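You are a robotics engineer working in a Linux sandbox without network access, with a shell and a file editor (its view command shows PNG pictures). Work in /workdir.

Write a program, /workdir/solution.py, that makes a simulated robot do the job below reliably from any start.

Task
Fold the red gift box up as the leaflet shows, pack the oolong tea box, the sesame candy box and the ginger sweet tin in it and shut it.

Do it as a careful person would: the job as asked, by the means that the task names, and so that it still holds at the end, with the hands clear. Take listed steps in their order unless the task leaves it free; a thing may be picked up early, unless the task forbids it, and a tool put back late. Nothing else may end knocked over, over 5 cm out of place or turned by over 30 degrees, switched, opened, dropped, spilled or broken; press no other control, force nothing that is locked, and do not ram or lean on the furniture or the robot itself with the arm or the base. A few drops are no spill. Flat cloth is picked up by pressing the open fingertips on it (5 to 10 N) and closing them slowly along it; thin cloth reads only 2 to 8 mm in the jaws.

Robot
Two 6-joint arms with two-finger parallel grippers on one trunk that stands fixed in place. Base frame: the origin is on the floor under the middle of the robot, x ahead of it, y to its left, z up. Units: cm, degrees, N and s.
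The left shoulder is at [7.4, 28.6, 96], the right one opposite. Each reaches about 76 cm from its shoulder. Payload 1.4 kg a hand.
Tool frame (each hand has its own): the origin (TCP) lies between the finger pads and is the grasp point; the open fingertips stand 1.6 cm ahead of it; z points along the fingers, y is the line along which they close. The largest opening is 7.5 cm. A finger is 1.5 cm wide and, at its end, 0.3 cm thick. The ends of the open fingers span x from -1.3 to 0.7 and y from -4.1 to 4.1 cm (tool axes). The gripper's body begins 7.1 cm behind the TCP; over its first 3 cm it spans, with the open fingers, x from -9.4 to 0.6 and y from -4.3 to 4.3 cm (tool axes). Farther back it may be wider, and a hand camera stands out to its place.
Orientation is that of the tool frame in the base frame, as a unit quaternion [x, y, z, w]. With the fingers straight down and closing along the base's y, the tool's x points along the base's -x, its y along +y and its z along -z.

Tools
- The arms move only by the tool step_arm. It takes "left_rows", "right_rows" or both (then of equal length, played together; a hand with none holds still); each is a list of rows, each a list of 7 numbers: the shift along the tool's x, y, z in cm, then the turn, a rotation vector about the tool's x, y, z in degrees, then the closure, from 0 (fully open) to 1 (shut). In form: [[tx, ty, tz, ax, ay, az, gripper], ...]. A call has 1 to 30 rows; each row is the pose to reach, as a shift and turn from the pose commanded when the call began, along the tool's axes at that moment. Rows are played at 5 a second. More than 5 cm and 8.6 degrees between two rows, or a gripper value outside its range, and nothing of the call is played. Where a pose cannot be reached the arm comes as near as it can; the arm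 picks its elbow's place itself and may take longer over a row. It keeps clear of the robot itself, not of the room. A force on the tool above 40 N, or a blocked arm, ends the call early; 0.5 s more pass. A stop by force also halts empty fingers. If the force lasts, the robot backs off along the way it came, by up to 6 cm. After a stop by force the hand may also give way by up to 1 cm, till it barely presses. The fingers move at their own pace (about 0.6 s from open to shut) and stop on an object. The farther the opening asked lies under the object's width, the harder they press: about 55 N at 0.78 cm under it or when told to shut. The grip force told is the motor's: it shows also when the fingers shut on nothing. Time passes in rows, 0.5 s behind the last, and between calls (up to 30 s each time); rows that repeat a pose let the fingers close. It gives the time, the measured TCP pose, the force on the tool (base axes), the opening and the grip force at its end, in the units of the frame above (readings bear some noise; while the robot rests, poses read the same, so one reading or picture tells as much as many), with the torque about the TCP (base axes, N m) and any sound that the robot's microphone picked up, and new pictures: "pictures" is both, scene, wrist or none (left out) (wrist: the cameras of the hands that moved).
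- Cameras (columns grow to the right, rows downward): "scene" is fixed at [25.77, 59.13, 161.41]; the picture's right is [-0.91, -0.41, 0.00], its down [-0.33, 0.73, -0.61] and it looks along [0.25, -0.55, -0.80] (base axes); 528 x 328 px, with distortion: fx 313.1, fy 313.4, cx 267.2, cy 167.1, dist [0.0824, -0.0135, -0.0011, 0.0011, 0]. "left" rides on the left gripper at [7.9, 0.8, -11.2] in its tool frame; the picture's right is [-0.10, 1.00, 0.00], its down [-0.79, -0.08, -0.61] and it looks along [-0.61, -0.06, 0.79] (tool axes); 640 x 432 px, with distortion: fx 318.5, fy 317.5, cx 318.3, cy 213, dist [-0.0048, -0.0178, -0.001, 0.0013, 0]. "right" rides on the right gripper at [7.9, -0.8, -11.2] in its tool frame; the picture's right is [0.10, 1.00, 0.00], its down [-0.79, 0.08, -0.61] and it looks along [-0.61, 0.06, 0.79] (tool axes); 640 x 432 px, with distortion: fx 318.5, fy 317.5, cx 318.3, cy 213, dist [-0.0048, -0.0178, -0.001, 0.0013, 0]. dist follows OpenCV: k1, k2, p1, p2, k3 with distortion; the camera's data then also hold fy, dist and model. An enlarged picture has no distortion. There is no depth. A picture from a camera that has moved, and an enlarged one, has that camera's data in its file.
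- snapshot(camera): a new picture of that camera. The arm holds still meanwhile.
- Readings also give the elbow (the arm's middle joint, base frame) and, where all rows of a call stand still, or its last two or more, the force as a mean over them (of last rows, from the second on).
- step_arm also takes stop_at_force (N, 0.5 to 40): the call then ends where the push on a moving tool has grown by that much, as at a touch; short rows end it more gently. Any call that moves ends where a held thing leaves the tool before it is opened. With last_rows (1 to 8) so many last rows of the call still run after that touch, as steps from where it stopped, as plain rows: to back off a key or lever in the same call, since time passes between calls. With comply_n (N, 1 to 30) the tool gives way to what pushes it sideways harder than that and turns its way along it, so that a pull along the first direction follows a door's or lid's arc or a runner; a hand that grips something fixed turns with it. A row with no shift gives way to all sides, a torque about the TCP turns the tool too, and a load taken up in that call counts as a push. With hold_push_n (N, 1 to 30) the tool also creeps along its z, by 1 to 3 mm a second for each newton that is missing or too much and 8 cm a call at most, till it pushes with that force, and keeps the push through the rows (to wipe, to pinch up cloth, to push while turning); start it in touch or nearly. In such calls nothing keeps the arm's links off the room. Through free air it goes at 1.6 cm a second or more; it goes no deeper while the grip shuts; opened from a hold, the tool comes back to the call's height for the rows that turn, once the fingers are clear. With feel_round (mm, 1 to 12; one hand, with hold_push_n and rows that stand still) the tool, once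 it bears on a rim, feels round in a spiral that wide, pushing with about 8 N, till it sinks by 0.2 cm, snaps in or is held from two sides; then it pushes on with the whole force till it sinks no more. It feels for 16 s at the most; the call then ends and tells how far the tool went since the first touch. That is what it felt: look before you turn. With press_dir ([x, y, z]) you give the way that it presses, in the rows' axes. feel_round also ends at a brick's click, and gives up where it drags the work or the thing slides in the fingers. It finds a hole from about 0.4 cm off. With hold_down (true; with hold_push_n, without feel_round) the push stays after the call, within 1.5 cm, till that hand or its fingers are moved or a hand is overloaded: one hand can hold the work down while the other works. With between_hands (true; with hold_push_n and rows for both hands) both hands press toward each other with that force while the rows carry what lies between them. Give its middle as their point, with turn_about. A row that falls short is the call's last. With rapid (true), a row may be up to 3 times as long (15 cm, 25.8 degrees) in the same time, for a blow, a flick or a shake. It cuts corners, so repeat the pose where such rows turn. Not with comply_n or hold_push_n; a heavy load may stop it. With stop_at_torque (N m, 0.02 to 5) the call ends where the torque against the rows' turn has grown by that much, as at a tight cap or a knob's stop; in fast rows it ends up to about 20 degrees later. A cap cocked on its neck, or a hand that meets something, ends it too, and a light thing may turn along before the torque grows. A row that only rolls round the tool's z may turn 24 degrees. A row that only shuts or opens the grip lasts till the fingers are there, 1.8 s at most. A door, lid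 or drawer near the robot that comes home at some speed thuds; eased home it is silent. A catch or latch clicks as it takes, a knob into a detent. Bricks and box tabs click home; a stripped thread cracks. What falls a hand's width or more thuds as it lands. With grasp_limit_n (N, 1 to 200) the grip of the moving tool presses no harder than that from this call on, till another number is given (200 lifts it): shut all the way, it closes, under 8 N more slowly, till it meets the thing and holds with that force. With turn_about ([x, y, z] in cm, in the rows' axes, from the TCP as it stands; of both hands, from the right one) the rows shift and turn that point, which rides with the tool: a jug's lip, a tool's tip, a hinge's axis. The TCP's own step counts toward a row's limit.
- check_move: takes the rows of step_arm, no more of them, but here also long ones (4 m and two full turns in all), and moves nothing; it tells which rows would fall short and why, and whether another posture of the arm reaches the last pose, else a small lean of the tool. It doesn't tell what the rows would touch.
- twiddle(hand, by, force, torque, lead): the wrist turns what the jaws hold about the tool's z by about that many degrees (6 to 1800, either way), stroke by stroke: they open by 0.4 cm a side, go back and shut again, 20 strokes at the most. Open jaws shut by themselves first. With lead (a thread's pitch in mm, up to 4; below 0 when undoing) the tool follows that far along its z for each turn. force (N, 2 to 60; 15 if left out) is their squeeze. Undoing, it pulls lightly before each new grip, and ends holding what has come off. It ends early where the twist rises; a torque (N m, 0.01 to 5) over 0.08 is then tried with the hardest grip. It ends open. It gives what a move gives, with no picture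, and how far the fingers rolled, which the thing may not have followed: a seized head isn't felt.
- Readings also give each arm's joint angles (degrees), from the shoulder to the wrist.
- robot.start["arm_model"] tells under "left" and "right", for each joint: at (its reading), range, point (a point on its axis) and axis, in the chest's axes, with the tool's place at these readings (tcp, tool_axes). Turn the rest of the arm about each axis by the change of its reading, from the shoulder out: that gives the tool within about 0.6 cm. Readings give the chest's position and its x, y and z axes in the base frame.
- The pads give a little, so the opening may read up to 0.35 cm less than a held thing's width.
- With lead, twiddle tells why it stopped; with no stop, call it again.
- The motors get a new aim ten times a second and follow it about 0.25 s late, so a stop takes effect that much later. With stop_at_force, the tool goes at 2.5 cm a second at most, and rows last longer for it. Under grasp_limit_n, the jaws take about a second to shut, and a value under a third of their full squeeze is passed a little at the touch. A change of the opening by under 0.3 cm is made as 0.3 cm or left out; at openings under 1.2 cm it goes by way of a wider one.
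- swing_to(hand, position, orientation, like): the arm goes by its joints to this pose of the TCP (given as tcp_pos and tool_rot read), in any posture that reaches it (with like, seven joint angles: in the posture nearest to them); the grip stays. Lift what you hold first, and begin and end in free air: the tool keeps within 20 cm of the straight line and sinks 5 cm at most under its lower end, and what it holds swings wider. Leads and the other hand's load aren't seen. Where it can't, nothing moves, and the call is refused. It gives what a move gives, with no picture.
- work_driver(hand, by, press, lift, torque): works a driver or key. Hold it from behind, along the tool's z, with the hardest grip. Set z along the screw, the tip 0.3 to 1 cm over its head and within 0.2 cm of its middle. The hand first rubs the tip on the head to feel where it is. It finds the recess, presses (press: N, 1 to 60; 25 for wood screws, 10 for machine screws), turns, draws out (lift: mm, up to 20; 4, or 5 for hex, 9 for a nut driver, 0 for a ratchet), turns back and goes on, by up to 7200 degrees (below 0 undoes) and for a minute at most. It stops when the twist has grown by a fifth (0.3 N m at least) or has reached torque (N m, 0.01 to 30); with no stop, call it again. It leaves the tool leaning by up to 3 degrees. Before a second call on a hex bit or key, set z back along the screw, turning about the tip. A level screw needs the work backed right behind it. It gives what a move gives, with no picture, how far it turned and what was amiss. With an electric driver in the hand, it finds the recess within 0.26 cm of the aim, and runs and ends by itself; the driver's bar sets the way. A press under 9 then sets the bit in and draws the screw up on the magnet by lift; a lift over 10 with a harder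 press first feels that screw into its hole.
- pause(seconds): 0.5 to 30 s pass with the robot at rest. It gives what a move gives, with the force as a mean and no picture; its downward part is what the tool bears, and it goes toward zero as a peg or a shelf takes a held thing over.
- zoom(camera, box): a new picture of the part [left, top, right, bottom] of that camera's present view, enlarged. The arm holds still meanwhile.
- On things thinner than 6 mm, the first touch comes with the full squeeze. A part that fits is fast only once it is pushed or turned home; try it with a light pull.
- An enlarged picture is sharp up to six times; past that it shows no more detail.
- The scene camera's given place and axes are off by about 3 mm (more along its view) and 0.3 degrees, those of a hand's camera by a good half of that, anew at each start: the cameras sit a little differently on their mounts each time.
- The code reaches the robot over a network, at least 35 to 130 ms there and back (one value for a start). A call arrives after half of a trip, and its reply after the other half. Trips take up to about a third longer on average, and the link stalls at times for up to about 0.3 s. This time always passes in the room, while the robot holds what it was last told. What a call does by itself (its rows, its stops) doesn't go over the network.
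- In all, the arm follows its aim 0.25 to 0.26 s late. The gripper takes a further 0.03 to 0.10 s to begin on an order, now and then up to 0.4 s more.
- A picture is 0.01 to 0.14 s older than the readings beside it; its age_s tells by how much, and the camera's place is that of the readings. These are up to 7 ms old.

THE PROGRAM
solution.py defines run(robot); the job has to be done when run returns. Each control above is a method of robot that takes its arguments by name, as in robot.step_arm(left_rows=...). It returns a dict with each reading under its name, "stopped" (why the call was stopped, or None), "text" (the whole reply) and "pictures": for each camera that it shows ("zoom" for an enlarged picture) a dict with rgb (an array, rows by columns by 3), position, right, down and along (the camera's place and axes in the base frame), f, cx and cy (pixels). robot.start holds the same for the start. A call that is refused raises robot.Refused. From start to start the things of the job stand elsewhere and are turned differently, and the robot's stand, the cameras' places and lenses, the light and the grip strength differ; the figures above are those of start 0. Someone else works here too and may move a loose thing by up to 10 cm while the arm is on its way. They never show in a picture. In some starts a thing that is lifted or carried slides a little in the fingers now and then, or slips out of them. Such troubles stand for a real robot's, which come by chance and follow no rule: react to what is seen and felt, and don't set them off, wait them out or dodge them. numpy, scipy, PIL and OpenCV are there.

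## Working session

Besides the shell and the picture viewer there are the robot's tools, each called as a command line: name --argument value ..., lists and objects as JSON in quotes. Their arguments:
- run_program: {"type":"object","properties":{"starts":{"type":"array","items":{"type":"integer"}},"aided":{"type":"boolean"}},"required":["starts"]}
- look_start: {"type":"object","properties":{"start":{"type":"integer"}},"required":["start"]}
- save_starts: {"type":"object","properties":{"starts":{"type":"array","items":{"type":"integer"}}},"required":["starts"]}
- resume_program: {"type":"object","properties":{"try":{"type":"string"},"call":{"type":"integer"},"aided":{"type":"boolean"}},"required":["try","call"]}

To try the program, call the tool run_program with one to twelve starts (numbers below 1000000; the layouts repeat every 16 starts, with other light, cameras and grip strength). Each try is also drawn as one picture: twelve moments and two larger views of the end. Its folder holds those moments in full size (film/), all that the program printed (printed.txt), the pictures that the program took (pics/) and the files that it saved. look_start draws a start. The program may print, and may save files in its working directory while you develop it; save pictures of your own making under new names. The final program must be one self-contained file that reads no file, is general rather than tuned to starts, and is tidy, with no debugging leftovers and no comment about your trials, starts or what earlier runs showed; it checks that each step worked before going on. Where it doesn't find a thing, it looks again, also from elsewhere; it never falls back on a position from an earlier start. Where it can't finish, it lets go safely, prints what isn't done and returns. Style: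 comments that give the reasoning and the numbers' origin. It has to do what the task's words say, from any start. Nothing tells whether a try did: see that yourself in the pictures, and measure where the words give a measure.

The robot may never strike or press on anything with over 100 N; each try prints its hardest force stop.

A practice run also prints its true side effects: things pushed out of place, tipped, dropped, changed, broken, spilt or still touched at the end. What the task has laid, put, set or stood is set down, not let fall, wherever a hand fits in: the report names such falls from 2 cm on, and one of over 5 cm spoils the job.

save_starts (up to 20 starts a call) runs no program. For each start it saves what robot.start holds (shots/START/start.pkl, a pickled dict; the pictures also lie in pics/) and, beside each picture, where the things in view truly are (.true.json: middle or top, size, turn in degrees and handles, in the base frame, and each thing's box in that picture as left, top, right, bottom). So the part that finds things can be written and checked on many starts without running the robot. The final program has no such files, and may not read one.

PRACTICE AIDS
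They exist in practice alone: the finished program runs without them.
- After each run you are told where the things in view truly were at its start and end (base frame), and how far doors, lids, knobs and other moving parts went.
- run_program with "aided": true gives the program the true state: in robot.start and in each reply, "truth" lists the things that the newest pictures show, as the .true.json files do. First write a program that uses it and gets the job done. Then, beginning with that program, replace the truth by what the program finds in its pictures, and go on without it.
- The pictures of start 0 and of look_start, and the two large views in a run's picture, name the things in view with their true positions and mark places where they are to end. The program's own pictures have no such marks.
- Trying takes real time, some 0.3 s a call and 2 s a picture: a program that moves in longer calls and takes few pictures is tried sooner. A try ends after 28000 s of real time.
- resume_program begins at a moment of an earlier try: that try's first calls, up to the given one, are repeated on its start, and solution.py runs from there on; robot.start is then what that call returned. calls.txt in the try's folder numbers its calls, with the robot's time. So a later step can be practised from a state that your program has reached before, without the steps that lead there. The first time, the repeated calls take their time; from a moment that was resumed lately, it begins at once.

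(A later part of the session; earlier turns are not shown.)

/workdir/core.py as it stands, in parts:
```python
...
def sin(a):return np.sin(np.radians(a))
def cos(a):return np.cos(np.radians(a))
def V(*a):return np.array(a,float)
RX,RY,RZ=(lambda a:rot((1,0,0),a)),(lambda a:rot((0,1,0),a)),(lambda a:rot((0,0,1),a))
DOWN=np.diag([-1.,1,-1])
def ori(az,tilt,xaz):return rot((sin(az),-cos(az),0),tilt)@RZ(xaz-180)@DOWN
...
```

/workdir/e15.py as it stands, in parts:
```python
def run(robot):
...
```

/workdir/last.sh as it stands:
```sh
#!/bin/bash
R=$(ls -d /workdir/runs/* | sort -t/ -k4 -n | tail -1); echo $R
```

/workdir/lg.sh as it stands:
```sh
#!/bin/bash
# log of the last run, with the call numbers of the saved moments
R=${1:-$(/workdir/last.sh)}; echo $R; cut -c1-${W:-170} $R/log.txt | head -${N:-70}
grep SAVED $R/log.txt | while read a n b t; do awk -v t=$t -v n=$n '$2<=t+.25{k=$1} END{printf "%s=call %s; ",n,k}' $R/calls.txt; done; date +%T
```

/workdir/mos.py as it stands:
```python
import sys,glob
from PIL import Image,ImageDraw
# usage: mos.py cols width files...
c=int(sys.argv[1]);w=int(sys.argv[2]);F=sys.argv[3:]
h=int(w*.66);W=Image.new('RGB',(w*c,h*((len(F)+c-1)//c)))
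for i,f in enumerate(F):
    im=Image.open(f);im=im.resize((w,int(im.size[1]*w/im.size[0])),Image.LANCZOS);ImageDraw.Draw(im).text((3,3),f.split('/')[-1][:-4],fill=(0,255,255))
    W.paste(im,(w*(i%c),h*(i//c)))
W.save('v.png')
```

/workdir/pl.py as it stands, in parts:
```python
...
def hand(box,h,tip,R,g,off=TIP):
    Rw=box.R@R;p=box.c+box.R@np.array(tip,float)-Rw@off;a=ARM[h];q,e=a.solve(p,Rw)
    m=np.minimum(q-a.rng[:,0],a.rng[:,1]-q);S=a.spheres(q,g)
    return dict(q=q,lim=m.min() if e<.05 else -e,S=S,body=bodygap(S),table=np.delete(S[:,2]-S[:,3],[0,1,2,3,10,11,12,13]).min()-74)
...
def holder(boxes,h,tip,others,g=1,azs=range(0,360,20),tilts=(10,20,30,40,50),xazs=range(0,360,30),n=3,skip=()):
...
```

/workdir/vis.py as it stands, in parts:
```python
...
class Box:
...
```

```bash
cd /workdir && N=50 ./lg.sh | grep -v "  reg"
```

```text
/workdir/runs/045_start15
resume 42.9 43.0
pinched [0, 13, 18] [-3.82 29.8   5.65] [-0.  0.  0.] [ 0. -1.  1. -1. -0.  1.] 0.24
28 [13, 18, 3] [-4.08 28.08 11.33] [ 2. -0. -3.] [ 1.  0. -1.  0. -0.  0.] 0.24
46 [26, 21, 0] [-4.01 23.56 17.85] [-0.  1. -3.] [ 0.  0. -0.  0. -2.  1.] 0.24
80 [66, 21, -5] [-4.26 10.47 23.52] [-2.  2. -4.] [ 1.  0.  0. -1. -1.  1.] 0.24
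108 [97, 18, -4] [-3.84 -1.13 22.69] [ 4.  3. -2.] [ 1.  0. -0.  0. -0. -0.] 0.24
free [50, 11, 0] [-3.96 22.76 26.47] [-2. -2. -1.] [0. 0. 0. 0. 0. 0.] 5.21
SAVED turned t 77.8
   BOX  88.9 [45.6, 13.0, 74.1] 3.0 0 back=130 lid=11
  press 17 [137, -4, -4] [-5.9   1.69  3.08] [1. 3. 6.]
  press 19 [139, -7, -7] [-5.95  1.57  2.92] [1. 2. 9.]
  press 21 [141, -10, -10] [-5.96  1.45  2.84] [1. 3. 8.]
  press 23 [142, -12, -12] [-6.    1.4   2.72] [1. 2. 8.]
  press 25 [143, -15, -15] [-6.    1.36  2.65] [ 2.  3. 10.]
  press 27 [143, -16, -16] [-6.35  0.93  2.56] [ 1.  3. 10.]
  press 29 [144, -19, -19] [-6.4   0.85  2.51] [ 4.  3. 10.]
  held [146, -24, -24]
  free [89, -11, -11]
   BOX end 145.2 [45.2, 10.4, 74.1] 7.0 0 Lbackear=-11 back=89 lid=12 ~Rbackear=-11
SAVED back t 145.2
    147.1 ["left hand out of reach, approached as far as the arm can: row 6 (row 6: the arm would meet the robot's body; short by 1.5 cm and 3.0 degrees)"]
hold t 156.1 l tip [-6.79  2.87  0.67] F [-2.  6. 29.] w 0.0
t 8 0 0.38703611331604293 [-3.17 -7.05  0.52]
    167.7 ['the right forearm leant on something, up to 9 N']
[0]
    171.7 ['the right forearm leant on something, up to 5 N']
   BOX  171.7 [47.1, 8.3, 74.1] 28.0 0 Lbackear=-8 back=109 lid=10 ~Rbackear=-11
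t 15 0 1.3862242679504106 [-6.38 -6.13  0.46]
[0]
   BOX  190.7 [46.9, 8.8, 74.1] 29.0 0 Lbackear=-8 back=110 lid=11 ~Rbackear=-11
  UNREACH  right 0 [49.7  -5.14 78.63] e 0.98 [25. 78. 24. 77. 74. -4.]
t 28 0 1.5347928294159914 [-7.06 -7.06  0.79]
[0]
   BOX  207.4 [46.9, 8.9, 74.1] 29.0 0 Lbackear=-8 back=110 lid=11 ~Rbackear=-11
t 28 0 1.4580684483416206 [-6.68 -7.36  1.04]
[0]
   BOX  223.8 [46.9, 8.9, 74.1] 29.0 0 Lbackear=-8 back=110 lid=11 ~Rbackear=-11
0 [-5.93 -6.46  3.84]
0 [ -6.6  -15.72   1.59]
SAVED flift t 231.2
turned=call 52; back=call 93; flift=call 127; 07:23:07
```

```bash
cd /workdir && ls runs/045_start15/film; python3 - <<'E'
import glob,subprocess
f=sorted(glob.glob('/workdir/runs/045_start15/film/*'))
subprocess.run(['python3','mos.py','3','420']+[f[i] for i in(1,3,5,6,7,8)])
E
```

```text
00_0s.png
01_20s.png
02_40s.png
03_55s.png
04_65s.png
05_84s.png
06_89s.png
07_106s.png
08_144s.png
09_162s.png
10_197s.png
11_231s.png
```

View /workdir/v.png

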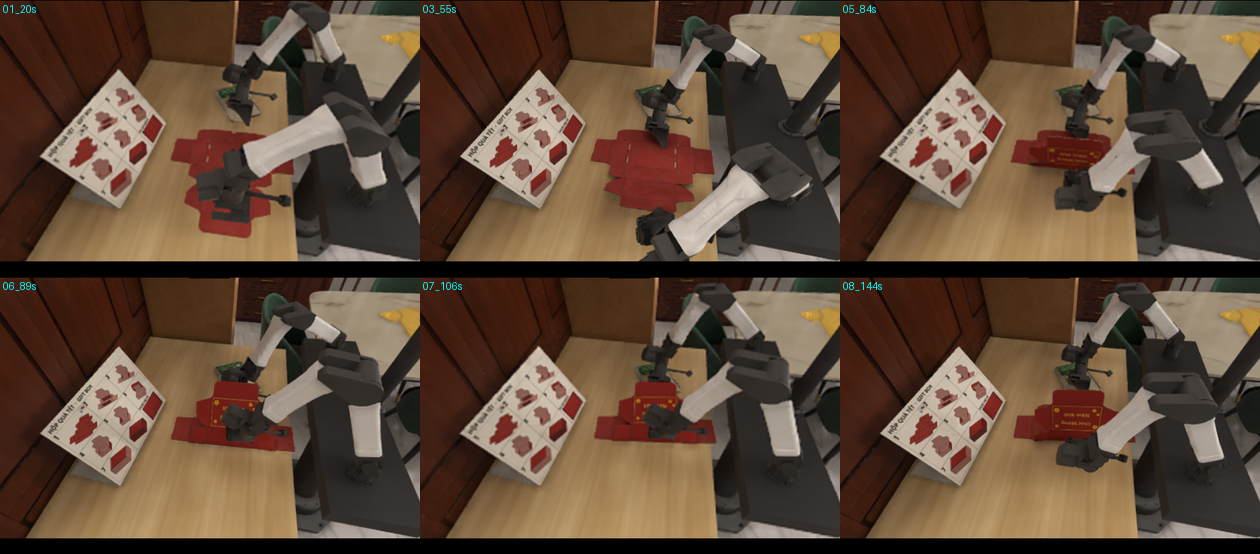

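```bash
cd /workdir
cat > p3.py <<'E'
from pl import *
O=V(0,0,0)
for P in([44,15,-20],[43,15,-30],[43,19,-30],[43,12,-30],[42,15,-40]):
    print('==',P);B=lambda **k:Box(P,{x.replace('_',' '):v for x,v in k.items()})
    f=lambda H:'%.0f/%.1f/%.1f'%(H['lim'],H['body'],H['table'])
    print(' lift',[f(hand(B(),'left',[-5,32,.1],RY(-l)@ori(270,10,180),0,V(0,3.8,1.6))) for l in(0,10,20,30)])
    print(' pinch',[f(hand(B(),'left',[-5,30.2,3.5],RX(34-90)@RY(-l)@DOWN,1,O)) for l in(25,35,45,55)])
    print(' top',[f(hand(B(),'left',[-5,6.4+24.3*cos(t),24.3*sin(t)],RX(t+4-90)@RY(-l)@DOWN,1,O)) for l in(35,45) for t in(50,80,108)])
    print(' push',[f(hand(B(),'left',[-5,10,4],ori(az,58,az-90),1)) for az in(285,295,305,315)])
    bx=[B(back_wall=90,lid=12,left_back_ear=-12,front_wall=a) for a in(60,100,125)]
    R=[hand(bx[0],'right',[2,-6.4-5.3*cos(a)+3,5.3*sin(a)+.3],ori(85,t,190),1) for a,t in((30,48),(100,35),(130,35))]+[hand(bx[0],'right',[-2,-8.5,.1],ori(90,8,180),.4,V(0,-2.3,1.6))]
    print(' front',[f(o) for o in R]);holder(bx,'left',[-6,1,.3],R,azs=range(0,61,15),tilts=(20,30,40),xazs=range(150,271,30),skip=('floor',),n=1)
E
python3 p3.py
```

```text
== [44, 15, -20]
 lift ['19/16.9/4.2', '35/14.4/4.2', '50/12.3/3.9', '60/11.1/3.5']
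 pinch ['-6/11.2/1.6', '-1/9.7/0.9', '18/13.1/2.5', '17/12.6/1.3']
 top ['27/15.7/19.4', '48/17.8/25.9', '53/14.9/24.5', '35/13.4/18.8', '57/15.3/25.1', '51/12.6/24.1']
 push ['15/9.5/4.6', '32/7.4/4.6', '30/5.6/4.6', '30/4.2/4.6']
 front ['65/4.8/4.7', '65/9.5/8.3', '59/9.6/7.1', '33/6.9/4.3']
0.4 ori(45,40,240) gap 1.4 panel -0.6 front wall/9 table 3.2 body 3.7 [ 31.  25. 140. -11. 122.  63.]
== [43, 15, -30]
 lift ['-1/15.3/4.1', '23/19.4/4.2', '38/17.5/3.9', '51/16.4/3.5']
 pinch ['-9/12.1/2.1', '-6/11.4/1.5', '-3/10.6/1.2', '9/12.6/1.3']
 top ['10/18.7/19.4', '44/19.1/25.9', '56/14.9/24.5', '29/16.4/18.8', '58/16.7/25.1', '45/12.7/24.1']
 push ['-2/13.6/3.8', '13/10.5/4.6', '31/8.4/4.6', '30/6.5/4.6']
 front ['55/1.4/4.7', '54/7.6/8.3', '53/7.8/7.1', '39/5.6/4.3']
0.3 ori(45,40,240) gap 1.3 panel -0.6 front wall/9 table 3.2 body 2.9 [ 27.  23. 146. -21. 116.  50.]
== [43, 19, -30]
 lift ['-2/14.5/4.1', '15/19.8/4.2', '32/18.4/3.9', '44/17.5/3.5']
 pinch ['-9/13.1/2.7', '-8/11.0/1.6', '-5/15.7/2.2', '-2/8.8/0.8']
 top ['-1/19.1/19.3', '41/19.1/25.9', '52/14.9/24.5', '17/16.4/18.8', '54/16.7/25.1', '41/12.7/24.1']
 push ['-11/16.9/2.0', '3/10.5/4.6', '20/8.4/4.6', '31/6.6/4.6']
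 front ['52/1.4/4.7', '51/7.6/8.3', '51/7.8/7.1', '29/5.6/4.3']
0.4 ori(45,40,240) gap 1.4 panel -0.6 front wall/9 table 3.2 body 2.9 [ 19.  22. 151. -27. 111.  42.]
== [43, 12, -30]
 lift ['-0/17.1/4.3', '27/19.4/4.2', '42/17.3/3.9', '56/16.1/3.5']
 pinch ['-8/12.4/2.0', '-4/15.7/3.2', '-1/10.5/1.3', '17/17.0/1.3']
 top ['17/18.7/19.4', '46/19.1/25.9', '56/14.9/24.5', '34/16.4/18.8', '61/16.7/25.1', '49/12.7/24.1']
 push ['2/12.8/4.6', '20/10.5/4.6', '31/8.4/4.6', '30/6.5/4.6']
 front ['53/1.4/4.7', '56/7.6/8.3', '55/7.8/7.1', '44/5.6/4.3']
0.3 ori(45,40,240) gap 1.3 panel -0.6 front wall/9 table 3.2 body 2.9 [ 33.  25. 142. -16. 118.  55.]
== [42, 15, -40]
 lift ['-3/14.9/4.1', '-1/19.2/4.1', '23/21.5/3.9', '37/21.6/3.5']
 pinch ['-11/13.2/2.3', '-9/12.5/2.0', '-6/16.6/1.6', '-4/10.4/1.0']
 top ['-3/20.4/18.5', '38/20.7/25.9', '51/15.1/24.5', '8/19.9/18.8', '52/18.5/25.1', '41/13.0/24.1']
 push ['-7/15.3/0.9', '-4/15.3/3.3', '11/11.4/4.6', '31/9.3/4.6']
 front ['44/-0.5/4.7', '43/6.2/8.3', '43/6.4/7.1', '29/4.8/4.3']
0.3 ori(45,40,240) gap 1.3 panel -0.6 front wall/9 table 3.2 body 2.3 [ 23.  22. 150. -29. 108.  37.]
```

```bash
cd /workdir; ls; wc -l *.py
```

```text
__pycache__
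all_scene.png
arm0.py
body.pkl
box.py
c1.py
coll.py
core.py
dump.py
e1.py
e10.py
e11.py
e12.py
e13.py
e14.py
e15.py
e2.py
e3.py
e4.py
e5.py
e6.py
e7.py
e8.py
e9.py
f1.py
f2.py
f3.py
f4.py
fake.py
geo.py
kin.py
last.sh
lay.py
leaf_all.png
lg.sh
lib0.py
mk.sh
model0.py
mos.py
p1.py
p2.py
p3.py
pics
pl.py
plan.py
probe1.pkl
probe2.pkl
rect.png
rect.py
runs
shots
solution.py
start0
t1.py
t2.py
t3.py
t4.py
top.py
v.png
vis.py
     1 arm0.py
    31 box.py
    14 c1.py
    43 coll.py
   215 core.py
     7 dump.py
    17 e1.py
     4 e10.py
     5 e11.py
     3 e12.py
     6 e13.py
     3 e14.py
     8 e15.py
    15 e2.py
    17 e3.py
    22 e4.py
    27 e5.py
    37 e6.py
    28 e7.py
    24 e8.py
    39 e9.py
    28 f1.py
    46 f2.py
    34 f3.py
    43 f4.py
    40 fake.py
    18 geo.py
    43 kin.py
    11 lay.py
   188 lib0.py
    12 model0.py
     9 mos.py
     7 p1.py
    10 p2.py
    12 p3.py
    52 pl.py
    44 plan.py
    20 rect.py
   520 solution.py
    37 t1.py
     9 t2.py
     9 t3.py
    19 t4.py
    16 top.py
   145 vis.py
  1938 total
```

```bash
cd /workdir; cat arm0.py | head -30; cat core.py
```

```text
ARM0={'left': {'at': [43.65, 16.61, 0.0, 78.69, 84.42, 89.61, 43.48], 'range': [[-148.0, 173.0], [-88.0, 118.0], [0.0, 0.0], [2.0, 175.0], [-88.0, 88.0], [2.0, 178.0], [-118.0, 118.0]], 'point': [[6.0, 30.0, -4.09], [7.45, 28.62, 0.0], [7.45, 28.62, 0.0], [12.91, 23.41, 25.3], [30.96, 6.19, 29.01], [33.85, 3.44, 21.63], [30.99, 6.13, 18.08]], 'axis': [[0.0, 0.0, -1.0], [0.6902, 0.7236, 0.0], [0.0, 0.0, 0.0], [0.6902, 0.7236, 0.0], [0.6902, 0.7236, 0.0], [0.7236, -0.6902, 0.0049], [0.0011, 0.0083, 1.0]], 'slides': [False, False, False, False, False, False, False], 'tcp': [26.57, 6.04, 4.98], 'tool_axes': [[-1.0, 0.0029, 0.0011], [0.0029, 1.0, -0.0083], [-0.0011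, -0.0083, -1.0]]}, 'right': {'at': [-45.22, 3.56, 0.0, 102.3, 73.73, 90.54, -45.15], 'range': [[-148.0, 173.0], [-88.0, 118.0], [0.0, 0.0], [2.0, 175.0], [-88.0, 88.0], [2.0, 178.0], [-118.0, 118.0]], 'point': [[6.0, -30.0, -4.09], [7.41, -31.42, 0.0], [7.41, -31.42, 0.0], [8.57, -32.58, 26.35], [26.32, -50.47, 25.42], [29.14, -53.32, 18.05], [26.35, -50.55, 14.49]], 'axis': [[0.0, 0.0, 1.0], [0.7098, 0.7044, 0.0], [0.0, 0.0, 0.0], [0.7098, 0.7044, 0.0], [0.7098, 0.7044, 0.0], [-0.7044, 0.7098, -0.0071], [-0.0017, -0.0117, -0.9999]], 'slides': [False, False, False, False, False, False, False], 'tcp': [21.93, -50.7, 1.4], 'tool_axes': [[-1.0, 0.0013, 0.0017], [0.0013, 0.9999, -0.0117], [-0.0017, -0.0117, -0.9999]]}}
import numpy as np,pickle,cv2
from scipy.spatial.transform import Rotation as Rot
np.set_printoptions(precision=2,suppress=True,linewidth=200)
LOG=open('log.txt','w')
def log(*a): print(*a,file=LOG,flush=True)
def rot(axis,deg):
    x,y,z=np.asarray(axis,float)/np.linalg.norm(axis);t=np.radians(deg);K=np.array([[0,-z,y],[z,0,-x],[-y,x,0]])
    return np.eye(3)+np.sin(t)*K+(1-np.cos(t))*K@K
def rv(R): return np.degrees(Rot.from_matrix(R).as_rotvec())
def vr(v): return rot(v,np.linalg.norm(v)) if np.any(v) else np.eye(3)
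def sin(a):return np.sin(np.radians(a))
def cos(a):return np.cos(np.radians(a))
def V(*a):return np.array(a,float)
RX,RY,RZ=(lambda a:rot((1,0,0),a)),(lambda a:rot((0,1,0),a)),(lambda a:rot((0,0,1),a))
DOWN=np.diag([-1.,1,-1])
def ori(az,tilt,xaz):return rot((sin(az),-cos(az),0),tilt)@RZ(xaz-180)@DOWN
def fing(R,d,g=0):return V(0,-np.sign(R[:,1]@d)*(3.75*(1-g)+.05),1.6)
TIP=V(0,0,1.6);KP=V(80,80,80,10,10,10);SIDES={'left':1,'right':-1};OTHER={'left':'right','right':'left'}
class Arm:
    J=[0,1,3,4,5,6]
    def __init__(s,start,h):
        m=start.get('arm_model',ARM0)[h]; c=np.array(start['chest position']);s.side=SIDES[h]
        s.at=np.array(m['at'])[s.J]; s.rng=np.array(m['range'])[s.J]
        s.pt=np.array(m['point'])[s.J]+c; s.ax=np.array(m['axis'])[s.J]
        s.tcp=np.array(m['tcp'])+c; s.R0=Rot.from_matrix(np.array(m['tool_axes']).T).as_matrix()
    def fk(s,q,full=False):
        R=np.eye(3);t=np.zeros(3);P=[];A=[]
        for i in range(6):
            P.append(R@s.pt[i]+t);A.append(R@s.ax[i])
            Ri=rot(s.ax[i],q[i]-s.at[i]); t=t+R@(s.pt[i]-Ri@s.pt[i]); R=R@Ri
        p=R@s.tcp+t
        return (p,R@s.R0,np.array(P),np.array(A)) if full else (p,R@s.R0)
    def ik(s,p,R,q0,it=40):
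        q=np.array(q0,float)
        for _ in range(it):
            pp,RR,P,A=s.fk(q,True)
            e=np.r_[p-pp,20*Rot.from_matrix(R@RR.T).as_rotvec()]
            if np.abs(e).max()<1e-2:break
            Jm=np.r_[np.cross(A,pp-P).T,20*A.T]
            d=np.degrees(Jm.T@np.linalg.solve(Jm@Jm.T+1.0*np.eye(6),e))
            q=np.clip(q+d*min(1,25/np.abs(d).max()),s.rng[:,0],s.rng[:,1])
        return q,np.linalg.norm(e)
    def solve(s,p,R):
        w=p+R@[-4.4,0,-16.6];az=np.degrees(np.arctan2(w[1]-s.pt[0][1],w[0]-s.pt[0][0]))*s.ax[0][2];best=None
        for j7 in(0,80,-80):
            q,e=s.ik(p,R,[az,30,80,50,90,j7],25)
            if best is None or e<best[1]:best=(q,e)
            if e<.03:break
        return best
    def spheres(s,q,g):
        p,R,P,A=s.fk(q,True);w=3.75*(1-g);H=[]
        for k in(1,-1):
            H+=[(.1,k*(w+.2),1.2,.45),(-.2,k*(w+.4),0,.8),(0,k*(w+.7),-1.8,1),(-2,k*(w+.5),-1.8,1),(0,k*(w+1.1),-4,1.2),(-2.5,k*(w+1),-4,1.2),(-5.3,k*(w+1),-4.2,1.2),(-8.2,k*(w+1),-4.9,1.1),(-8.2,k*(w+1),-7,1.1),(0,k*(w+1),-6,1.1)]
        H+=[(x,y,-6.8,1.5) for x in(-8,-4.2,-.3) for y in(-2.8,0,2.8)]+[(-4.4,0,z,3) for z in(-10,-13,-16,-18.5)]
        H=np.array(H+[(8,.8*s.side,-12.3,1.8),(5,.5*s.side,-12.5,.7),(3,.3*s.side,-12.5,.7),(1,0,-12.5,.7)]);C=[np.c_[H[:,:3]@R.T+p,H[:,3]]]
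        j6=p+R@[-4.4,0,-16.6];o=A[4]*np.sign((P[4]-j6)@A[4])
        C.append([[*(j6+o*k),3.1] for k in(5.5,7.8)])
        C.append([[*(P[3]+A[3]*k),3.2] for k in(-1.5,1.5)])
        up=np.cross(A[3],P[3]-P[2]);up*=np.sign(up[2])/np.linalg.norm(up)
        C.append([[*(P[2]+(P[3]-P[2])*t+up*4*(1-t)),3.3] for t in np.linspace(0,.85,7)])
        C.append([[*(P[1]+(P[2]-P[1])*t),3.5] for t in np.linspace(.3,1,6)])
        return np.vstack(C)
def gap(S,T):return (np.linalg.norm(S[:,None,:3]-T[None,:,:3],axis=2)-S[:,None,3]-T[None,:,3]).min()
def bodygap(S):
    S=S[:-6]
    return min((np.sqrt(np.maximum(S[:,0]-a,0)**2+np.maximum(z0-S[:,2],S[:,2]-z1)**2+np.maximum(np.abs(S[:,1])-w,0)**2)-S[:,3]).min() for a,z0,z1,w in((20.14,88.73,86.76,45.49),(24.64,85.34,82.81,48.4)))
class Goal:
    """where the TCP truly is to be, the closure, and the force with which the fingertip is to press"""
    def __init__(s,p,R,g=None,F=None,raw=False):s.p,s.R,s.g,s.F,s.raw=np.array(p,float),R,g,F,raw
class Bot:
    def __init__(s,robot):
        s.rb=robot; s.r=robot.start; s.cmd={};s.g={};s.last={};s.truth={};s.dq={h:np.zeros(6) for h in SIDES};s.trim={h:np.zeros(6) for h in SIDES};s.box=Box([0,0,0]);s.dry=type(robot).__name__=='Fake'
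        for h in SIDES:s.cmd[h]=s.read(h); s.g[h]=float(np.clip(1-s.r[h+'_width']/7.5,0,1))
        s.note(s.r); s.arm={h:Arm(s.r,h) for h in SIDES}; s.scene=s.r['pictures'].get('scene');s.db=[]
        if s.dry:robot.bot=s
    def q(s,h): return np.array(s.r[h+'_joint angles'])[Arm.J]
    def note(s,r):
        for t in r.get('truth',[]) or []:s.truth[t['name'].replace('red gift box ','')]=dict(t,t=s.r['t'])
    def sync(s):
        if s.dry and getattr(s,'synced',0):return s.box
        s.synced=1
        b=s.truth['red gift box'];s.box=Box([*b['centre'][:2],b['yaw']],{k:s.truth[k]['now'] for k in HINGES if k in s.truth});return s.box
    def read(s,h): return np.array(s.r[h+'_tcp_pos']),Rot.from_quat(s.r[h+'_tool_rot']).as_matrix()
    def pose(s,h):
        if s.dry and h in s.last:return s.last[h].p,s.last[h].R
        p,R=s.read(h);e=s.jac(h)@s.dq[h];return p+e[:3],vr(e[3:])@R
    def jac(s,h):
        p,R,P,A=s.arm[h].fk(s.q(h),True);return np.r_[np.cross(A,p-P).T*np.pi/180,A.T]
    def tip(s,h,off=TIP):
        p,R=s.pose(h);return s.box.R.T@(p+R@off-s.box.c)
    def force(s,h): return s.box.R.T@s.r[h+'_force']
    def at(s,tip,R,g=None,off=TIP,F=None):
        B=s.box.R;return Goal(s.box.c+B@(np.array(tip,float)-R@off),B@R,g,None if F is None else B@np.array(F,float))
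    def aim(s,h,w):
        if w.raw:return w.p,w.R
        a=s.arm[h];q,e=a.ik(w.p,w.R,s.q(h),12)
        if e>.1:q=a.solve(w.p,w.R)[0]
        p1,R1,P,A=a.fk(q,True);q=q-s.dq[h]+s.trim[h]
        if w.F is not None:q=q+np.degrees(np.cross(A,p1+R1@TIP-P)@w.F/100/KP)
        p2,R2=a.fk(q)
        return w.p+p2-p1,R2@R1.T@w.R
    def rows(s,h,goals,v,w):
        p,R=s.cmd[h];g=s.g[h];out=[]
        for goal in goals:
            s.last[h]=goal;p1,R1=s.aim(h,goal);g=g if goal.g is None else goal.g
            d=rv(R.T@R1);n=max(1,int(np.ceil(max(np.linalg.norm(p1-p)/v,np.linalg.norm(d)/w))))
            out+=[(p+(p1-p)*i/n,R@vr(d*i/n),g) for i in range(1,n+1)];p,R=p1,R1
        return out
    def go(s,left=None,right=None,v=3.,w=8.,tag='',**kw):
        P={h:s.rows(h,x,v,w) for h,x in(('left',left),('right',right)) if x is not None}
        for h in P:
            q=s.q(h);told=0;a=s.arm[h]
            for i,(p,R,g) in enumerate(P[h]):
                q,e=a.ik(p,R,q)
                if e>.1:
                    told or e<.6 or log('  UNREACH',tag,h,i,p,'e',round(e,2),q.round(0));told=1;P[h][i]=(*a.fk(np.clip(q,a.rng[:,0]+1,a.rng[:,1]-1)),g)
            p0,R0=s.cmd[h];out=[]
            for p,R,g in P[h]:
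                d=rv(R0.T@R);n=int(max(np.linalg.norm(p-p0)/4.9,np.linalg.norm(d)/8.5))+1
                out+=[(p0+(p-p0)*i/n,R0@vr(d*i/n),g) for i in range(1,n+1)];p0,R0=p,R
            P[h]=out
        n=max(len(x) for x in P.values())
        for h in P:P[h]+=[P[h][-1]]*(n-len(P[h]))
        pic=kw.pop('pictures',None)
        for k in range(0,n,30):
            a=dict(kw)
            for h in P:
                p0,R0=s.cmd[h]
                a[h+'_rows']=[[*map(float,R0.T@(p-p0)),*map(float,rv(R0.T@R)),float(g)] for p,R,g in P[h][k:k+30]]
            if pic and k+30>=n:a['pictures']=pic
            s.r=s.rb.step_arm(**a);s.note(s.r)
            for h in P:
                p,R,g=P[h][k:k+30][-1];s.cmd[h]=(p,R);s.g[h]=g
            if s.r['stopped']:
                log('  STOP',tag,s.r['stopped'])
                for h in P:s.cmd[h]=s.read(h)
                break
        for h in P if tag else ():log(tag,'t',s.r['t'],h[0],'tip',s.tip(h),'F',s.force(h).round(0),'w',s.r[h+'_width'])
        extra=[l[:200] for l in s.r['text'].split('\n') if l and not l.startswith(('left_','right_','chest','t:','left joints','right joints','stopped'))]
        if extra: log('   ',s.r['t'],extra)
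        if 'out of reach' in s.r['text']:
            for h in P:s.cmd[h]=s.read(h)
        return s.r
    def do(s,h,*goals,**kw):return s.go(**{h:list(goals)},**kw)
    def track(s,h,*goals,gain=.7,along=None,**kw):
        for w in goals:
            s.do(h,w,**kw);p,R=s.pose(h);e=np.r_[w.p-p,rv(w.R@R.T)];J=s.jac(h)
            if along is not None:
                n=w.F/np.linalg.norm(w.F) if along is True else s.box.R@along;e[:3]-=n*(n@(w.p+w.R@TIP-p-R@TIP))
            W=np.diag([1,1,1,.35,.35,.35]);J=W@J;lim=V(2.5,2.5,2.5,9,9,5)
            s.trim[h]=np.clip(s.trim[h]+gain*J.T@np.linalg.solve(J@J.T+.002*np.eye(6),W@e),-lim,lim)
    def relax(s,h):s.trim[h]=np.zeros(6)
    def path(s,h,goal):
        s.relax(h)
        a=s.arm[h];q0=a.ik(*s.cmd[h],s.q(h))[0];q1,e=a.solve(*s.aim(h,goal))
        if e>.1: log('  FLY UNREACH',h,e,q1.round(0));q1=np.clip(q1,a.rng[:,0]+1,a.rng[:,1]-1)
        n=int(np.abs(q1-q0).max()/5)+1
        return [Goal(*a.fk(q0+(q1-q0)*i/n),goal.g,raw=True) for i in range(1,n+1)]
    def fly(s,**goals):return s.go(**{h:s.path(h,w) for h,w in goals.items()})
    def park(s,*hands,z=96):s.fly(**{h:Goal([32,38 if h=='left' else -30,z],DOWN) for h in hands})
    def wait(s,t):
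        while t>0:s.r=s.rb.pause(seconds=min(t,30));t-=30
    def snap(s,cam):
        r=s.rb.snapshot(camera=cam);s.note(r);return r['pictures'][cam]
    def look(s,h,pic=None,show=None,tag=''):
        pic=pic or s.snap(h);box=s.sync()
        if s.dry:return
        J=s.jac(h);v=View(pic,s.read(h)[0],J@s.dq[h],(.5,1.5));refine(box,[v],reaches=(36,24,16,10,6,4,3,3))
        if tag or v.hits<50:log('  reg',tag,h[0],v.hits,'/',len(v.info[0]),(v.err-v.err0).round(1),'sd',v.sd[:3])
        s.db.append(dict(pic=pic,h=h,r={k:x for k,x in s.r.items() if k not in('pictures','truth')},truth=dict(s.truth),tag=tag))
        if v.hits>30:s.dq[h]=s.dq[h]+J.T@np.linalg.solve(J@J.T+np.diag([.003]*3+[.03]*3),v.err-v.err0)
        if show:cv2.imwrite(show+'.png',overlay(box,v)[...,::-1])
    def zoom(s,P,half):
        c=s.scene=s.scene or s.snap('scene');P=s.box.c+s.box.R@np.array(P,float);u,v=project(c,P);k=c['f']*half/((P-c['position'])@c['along'])
        r=s.rb.zoom(camera='scene',box=[max(0,int(u-k*1.6)),max(0,int(v-k)),min(528,int(u+k*1.6)),min(328,int(v+k))]);s.note(r)
        return r['pictures']['zoom']
    def A(s,*k):return [round(s.box.ang[x] if s.dry else s.truth[x]['now']) for x in k]
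    def guess(s,d):
        if s.dry:s.box.ang.update(d)
    def ang(s,tag=''):
        b=s.truth['red gift box'];t=s.r['t']
        log('   BOX',tag,t,b['centre'],b['yaw'],b.get('tilt'),' '.join('%s%s=%.0f'%('' if x['t']>=t-.6 else '~',k.replace('left ','L').replace('right ','R').replace(' wall','').replace(' ',''),x['now']) for k,x in s.truth.items() if 'now' in x and abs(x['now'])>1.5))
    def save(s,name):
        pickle.dump((s.r['t'],s.cmd,s.g,s.truth,s.dq),open(name+'.pkl','wb'));log('SAVED',name,'t',s.r['t'])
    def dump(s):pickle.dump(s.db,open('db.pkl','wb'))
def load(robot,path):
    b=Bot(robot);t,b.cmd,b.g,tr,b.dq=pickle.load(open('/workdir/runs/'+path+'.pkl','rb'));b.truth={**tr,**b.truth};b.sync();log('resume',t,b.r['t']);return b
BASE={'left':V(6,30),'right':V(6,-30)}
def natural(h,xy):
    d=xy-BASE[h];az=np.degrees(np.arctan2(d[1],d[0]));return ori(az,np.clip((np.linalg.norm(d)-36)*1.4,0,35),az+180)
def drag(b,goal,edge=20,N=6,mu=.45,G=None):
    if G is None:G=np.array([(x,y) for x in np.arange(-22,22.1,2) for y in np.arange(-11,30,2) if (abs(y)<4.5 and not 8<abs(x)<11) or (abs(x)<8.5) or (abs(x)<14.5 and (8<abs(y)<12 or 18<y<22))])
    if b.dry:b.sync().pose[:]=goal;return
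    for it in range(8):
        b.snap('scene');p0=b.sync().pose.copy();d=np.array(goal)-p0;log('drag',p0)
        if np.abs(d[:2]).max()<1 and abs(d[2])<3:return
        for f in(1,.7,.5,.35,.2):
            path=[p0+d*f*t for t in np.linspace(0,1,max(2,int(max(abs(d[2])*f/5,np.hypot(*d[:2])*f/2))+1))]
            W=np.array([G@RZ(p[2])[:2,:2].T+p[:2] for p in path])
            r={h:np.linalg.norm(W-BASE[h],axis=2).max(0) for h in BASE};ok=W[...,0].min(0)>max(28,edge+2)
            sep=(W[:,:,None,1]-W[:,None,:,1]).min(0)
            cost=np.maximum(r['left']-42,0)[:,None]+np.maximum(r['right']-42,0)[None]+np.maximum(26-sep,0)+.02*np.abs(G).sum(1)[:,None]+.02*np.abs(G).sum(1)[None]
            cost[~((ok&(r['left']<55))[:,None]&(ok&(r['right']<57))[None]&(sep>17))]=1e9
            i,j=np.unravel_index(cost.argmin(),cost.shape)
            if cost[i,j]<1e8:break
        else:log('no stroke');return
        T={'left':W[:,i],'right':W[:,j]}
        def wp(h,xy,z,F=None):
            R=natural(h,xy);return Goal(V(*xy,74.3+z)-R@TIP,R,1,F)
        b.fly(**{h:wp(h,T[h][0],4) for h in T})
        b.go(**{h:[wp(h,T[h][0],.2),wp(h,T[h][0],.2,V(0,0,-N))] for h in T},v=1.5)
        def F(h,k):
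            v=T[h][k]-T[h][k-1];return V(*(v/max(np.linalg.norm(v),.3)*mu*N),-N)
        b.go(**{h:[wp(h,T[h][k],.2,F(h,k)) for k in range(1,len(path))] for h in T},v=4)
        b.go(**{h:[wp(h,T[h][-1],.2,V(0,0,-N/2)),wp(h,T[h][-1],1),wp(h,T[h][-1],8)] for h in T},v=3)
```

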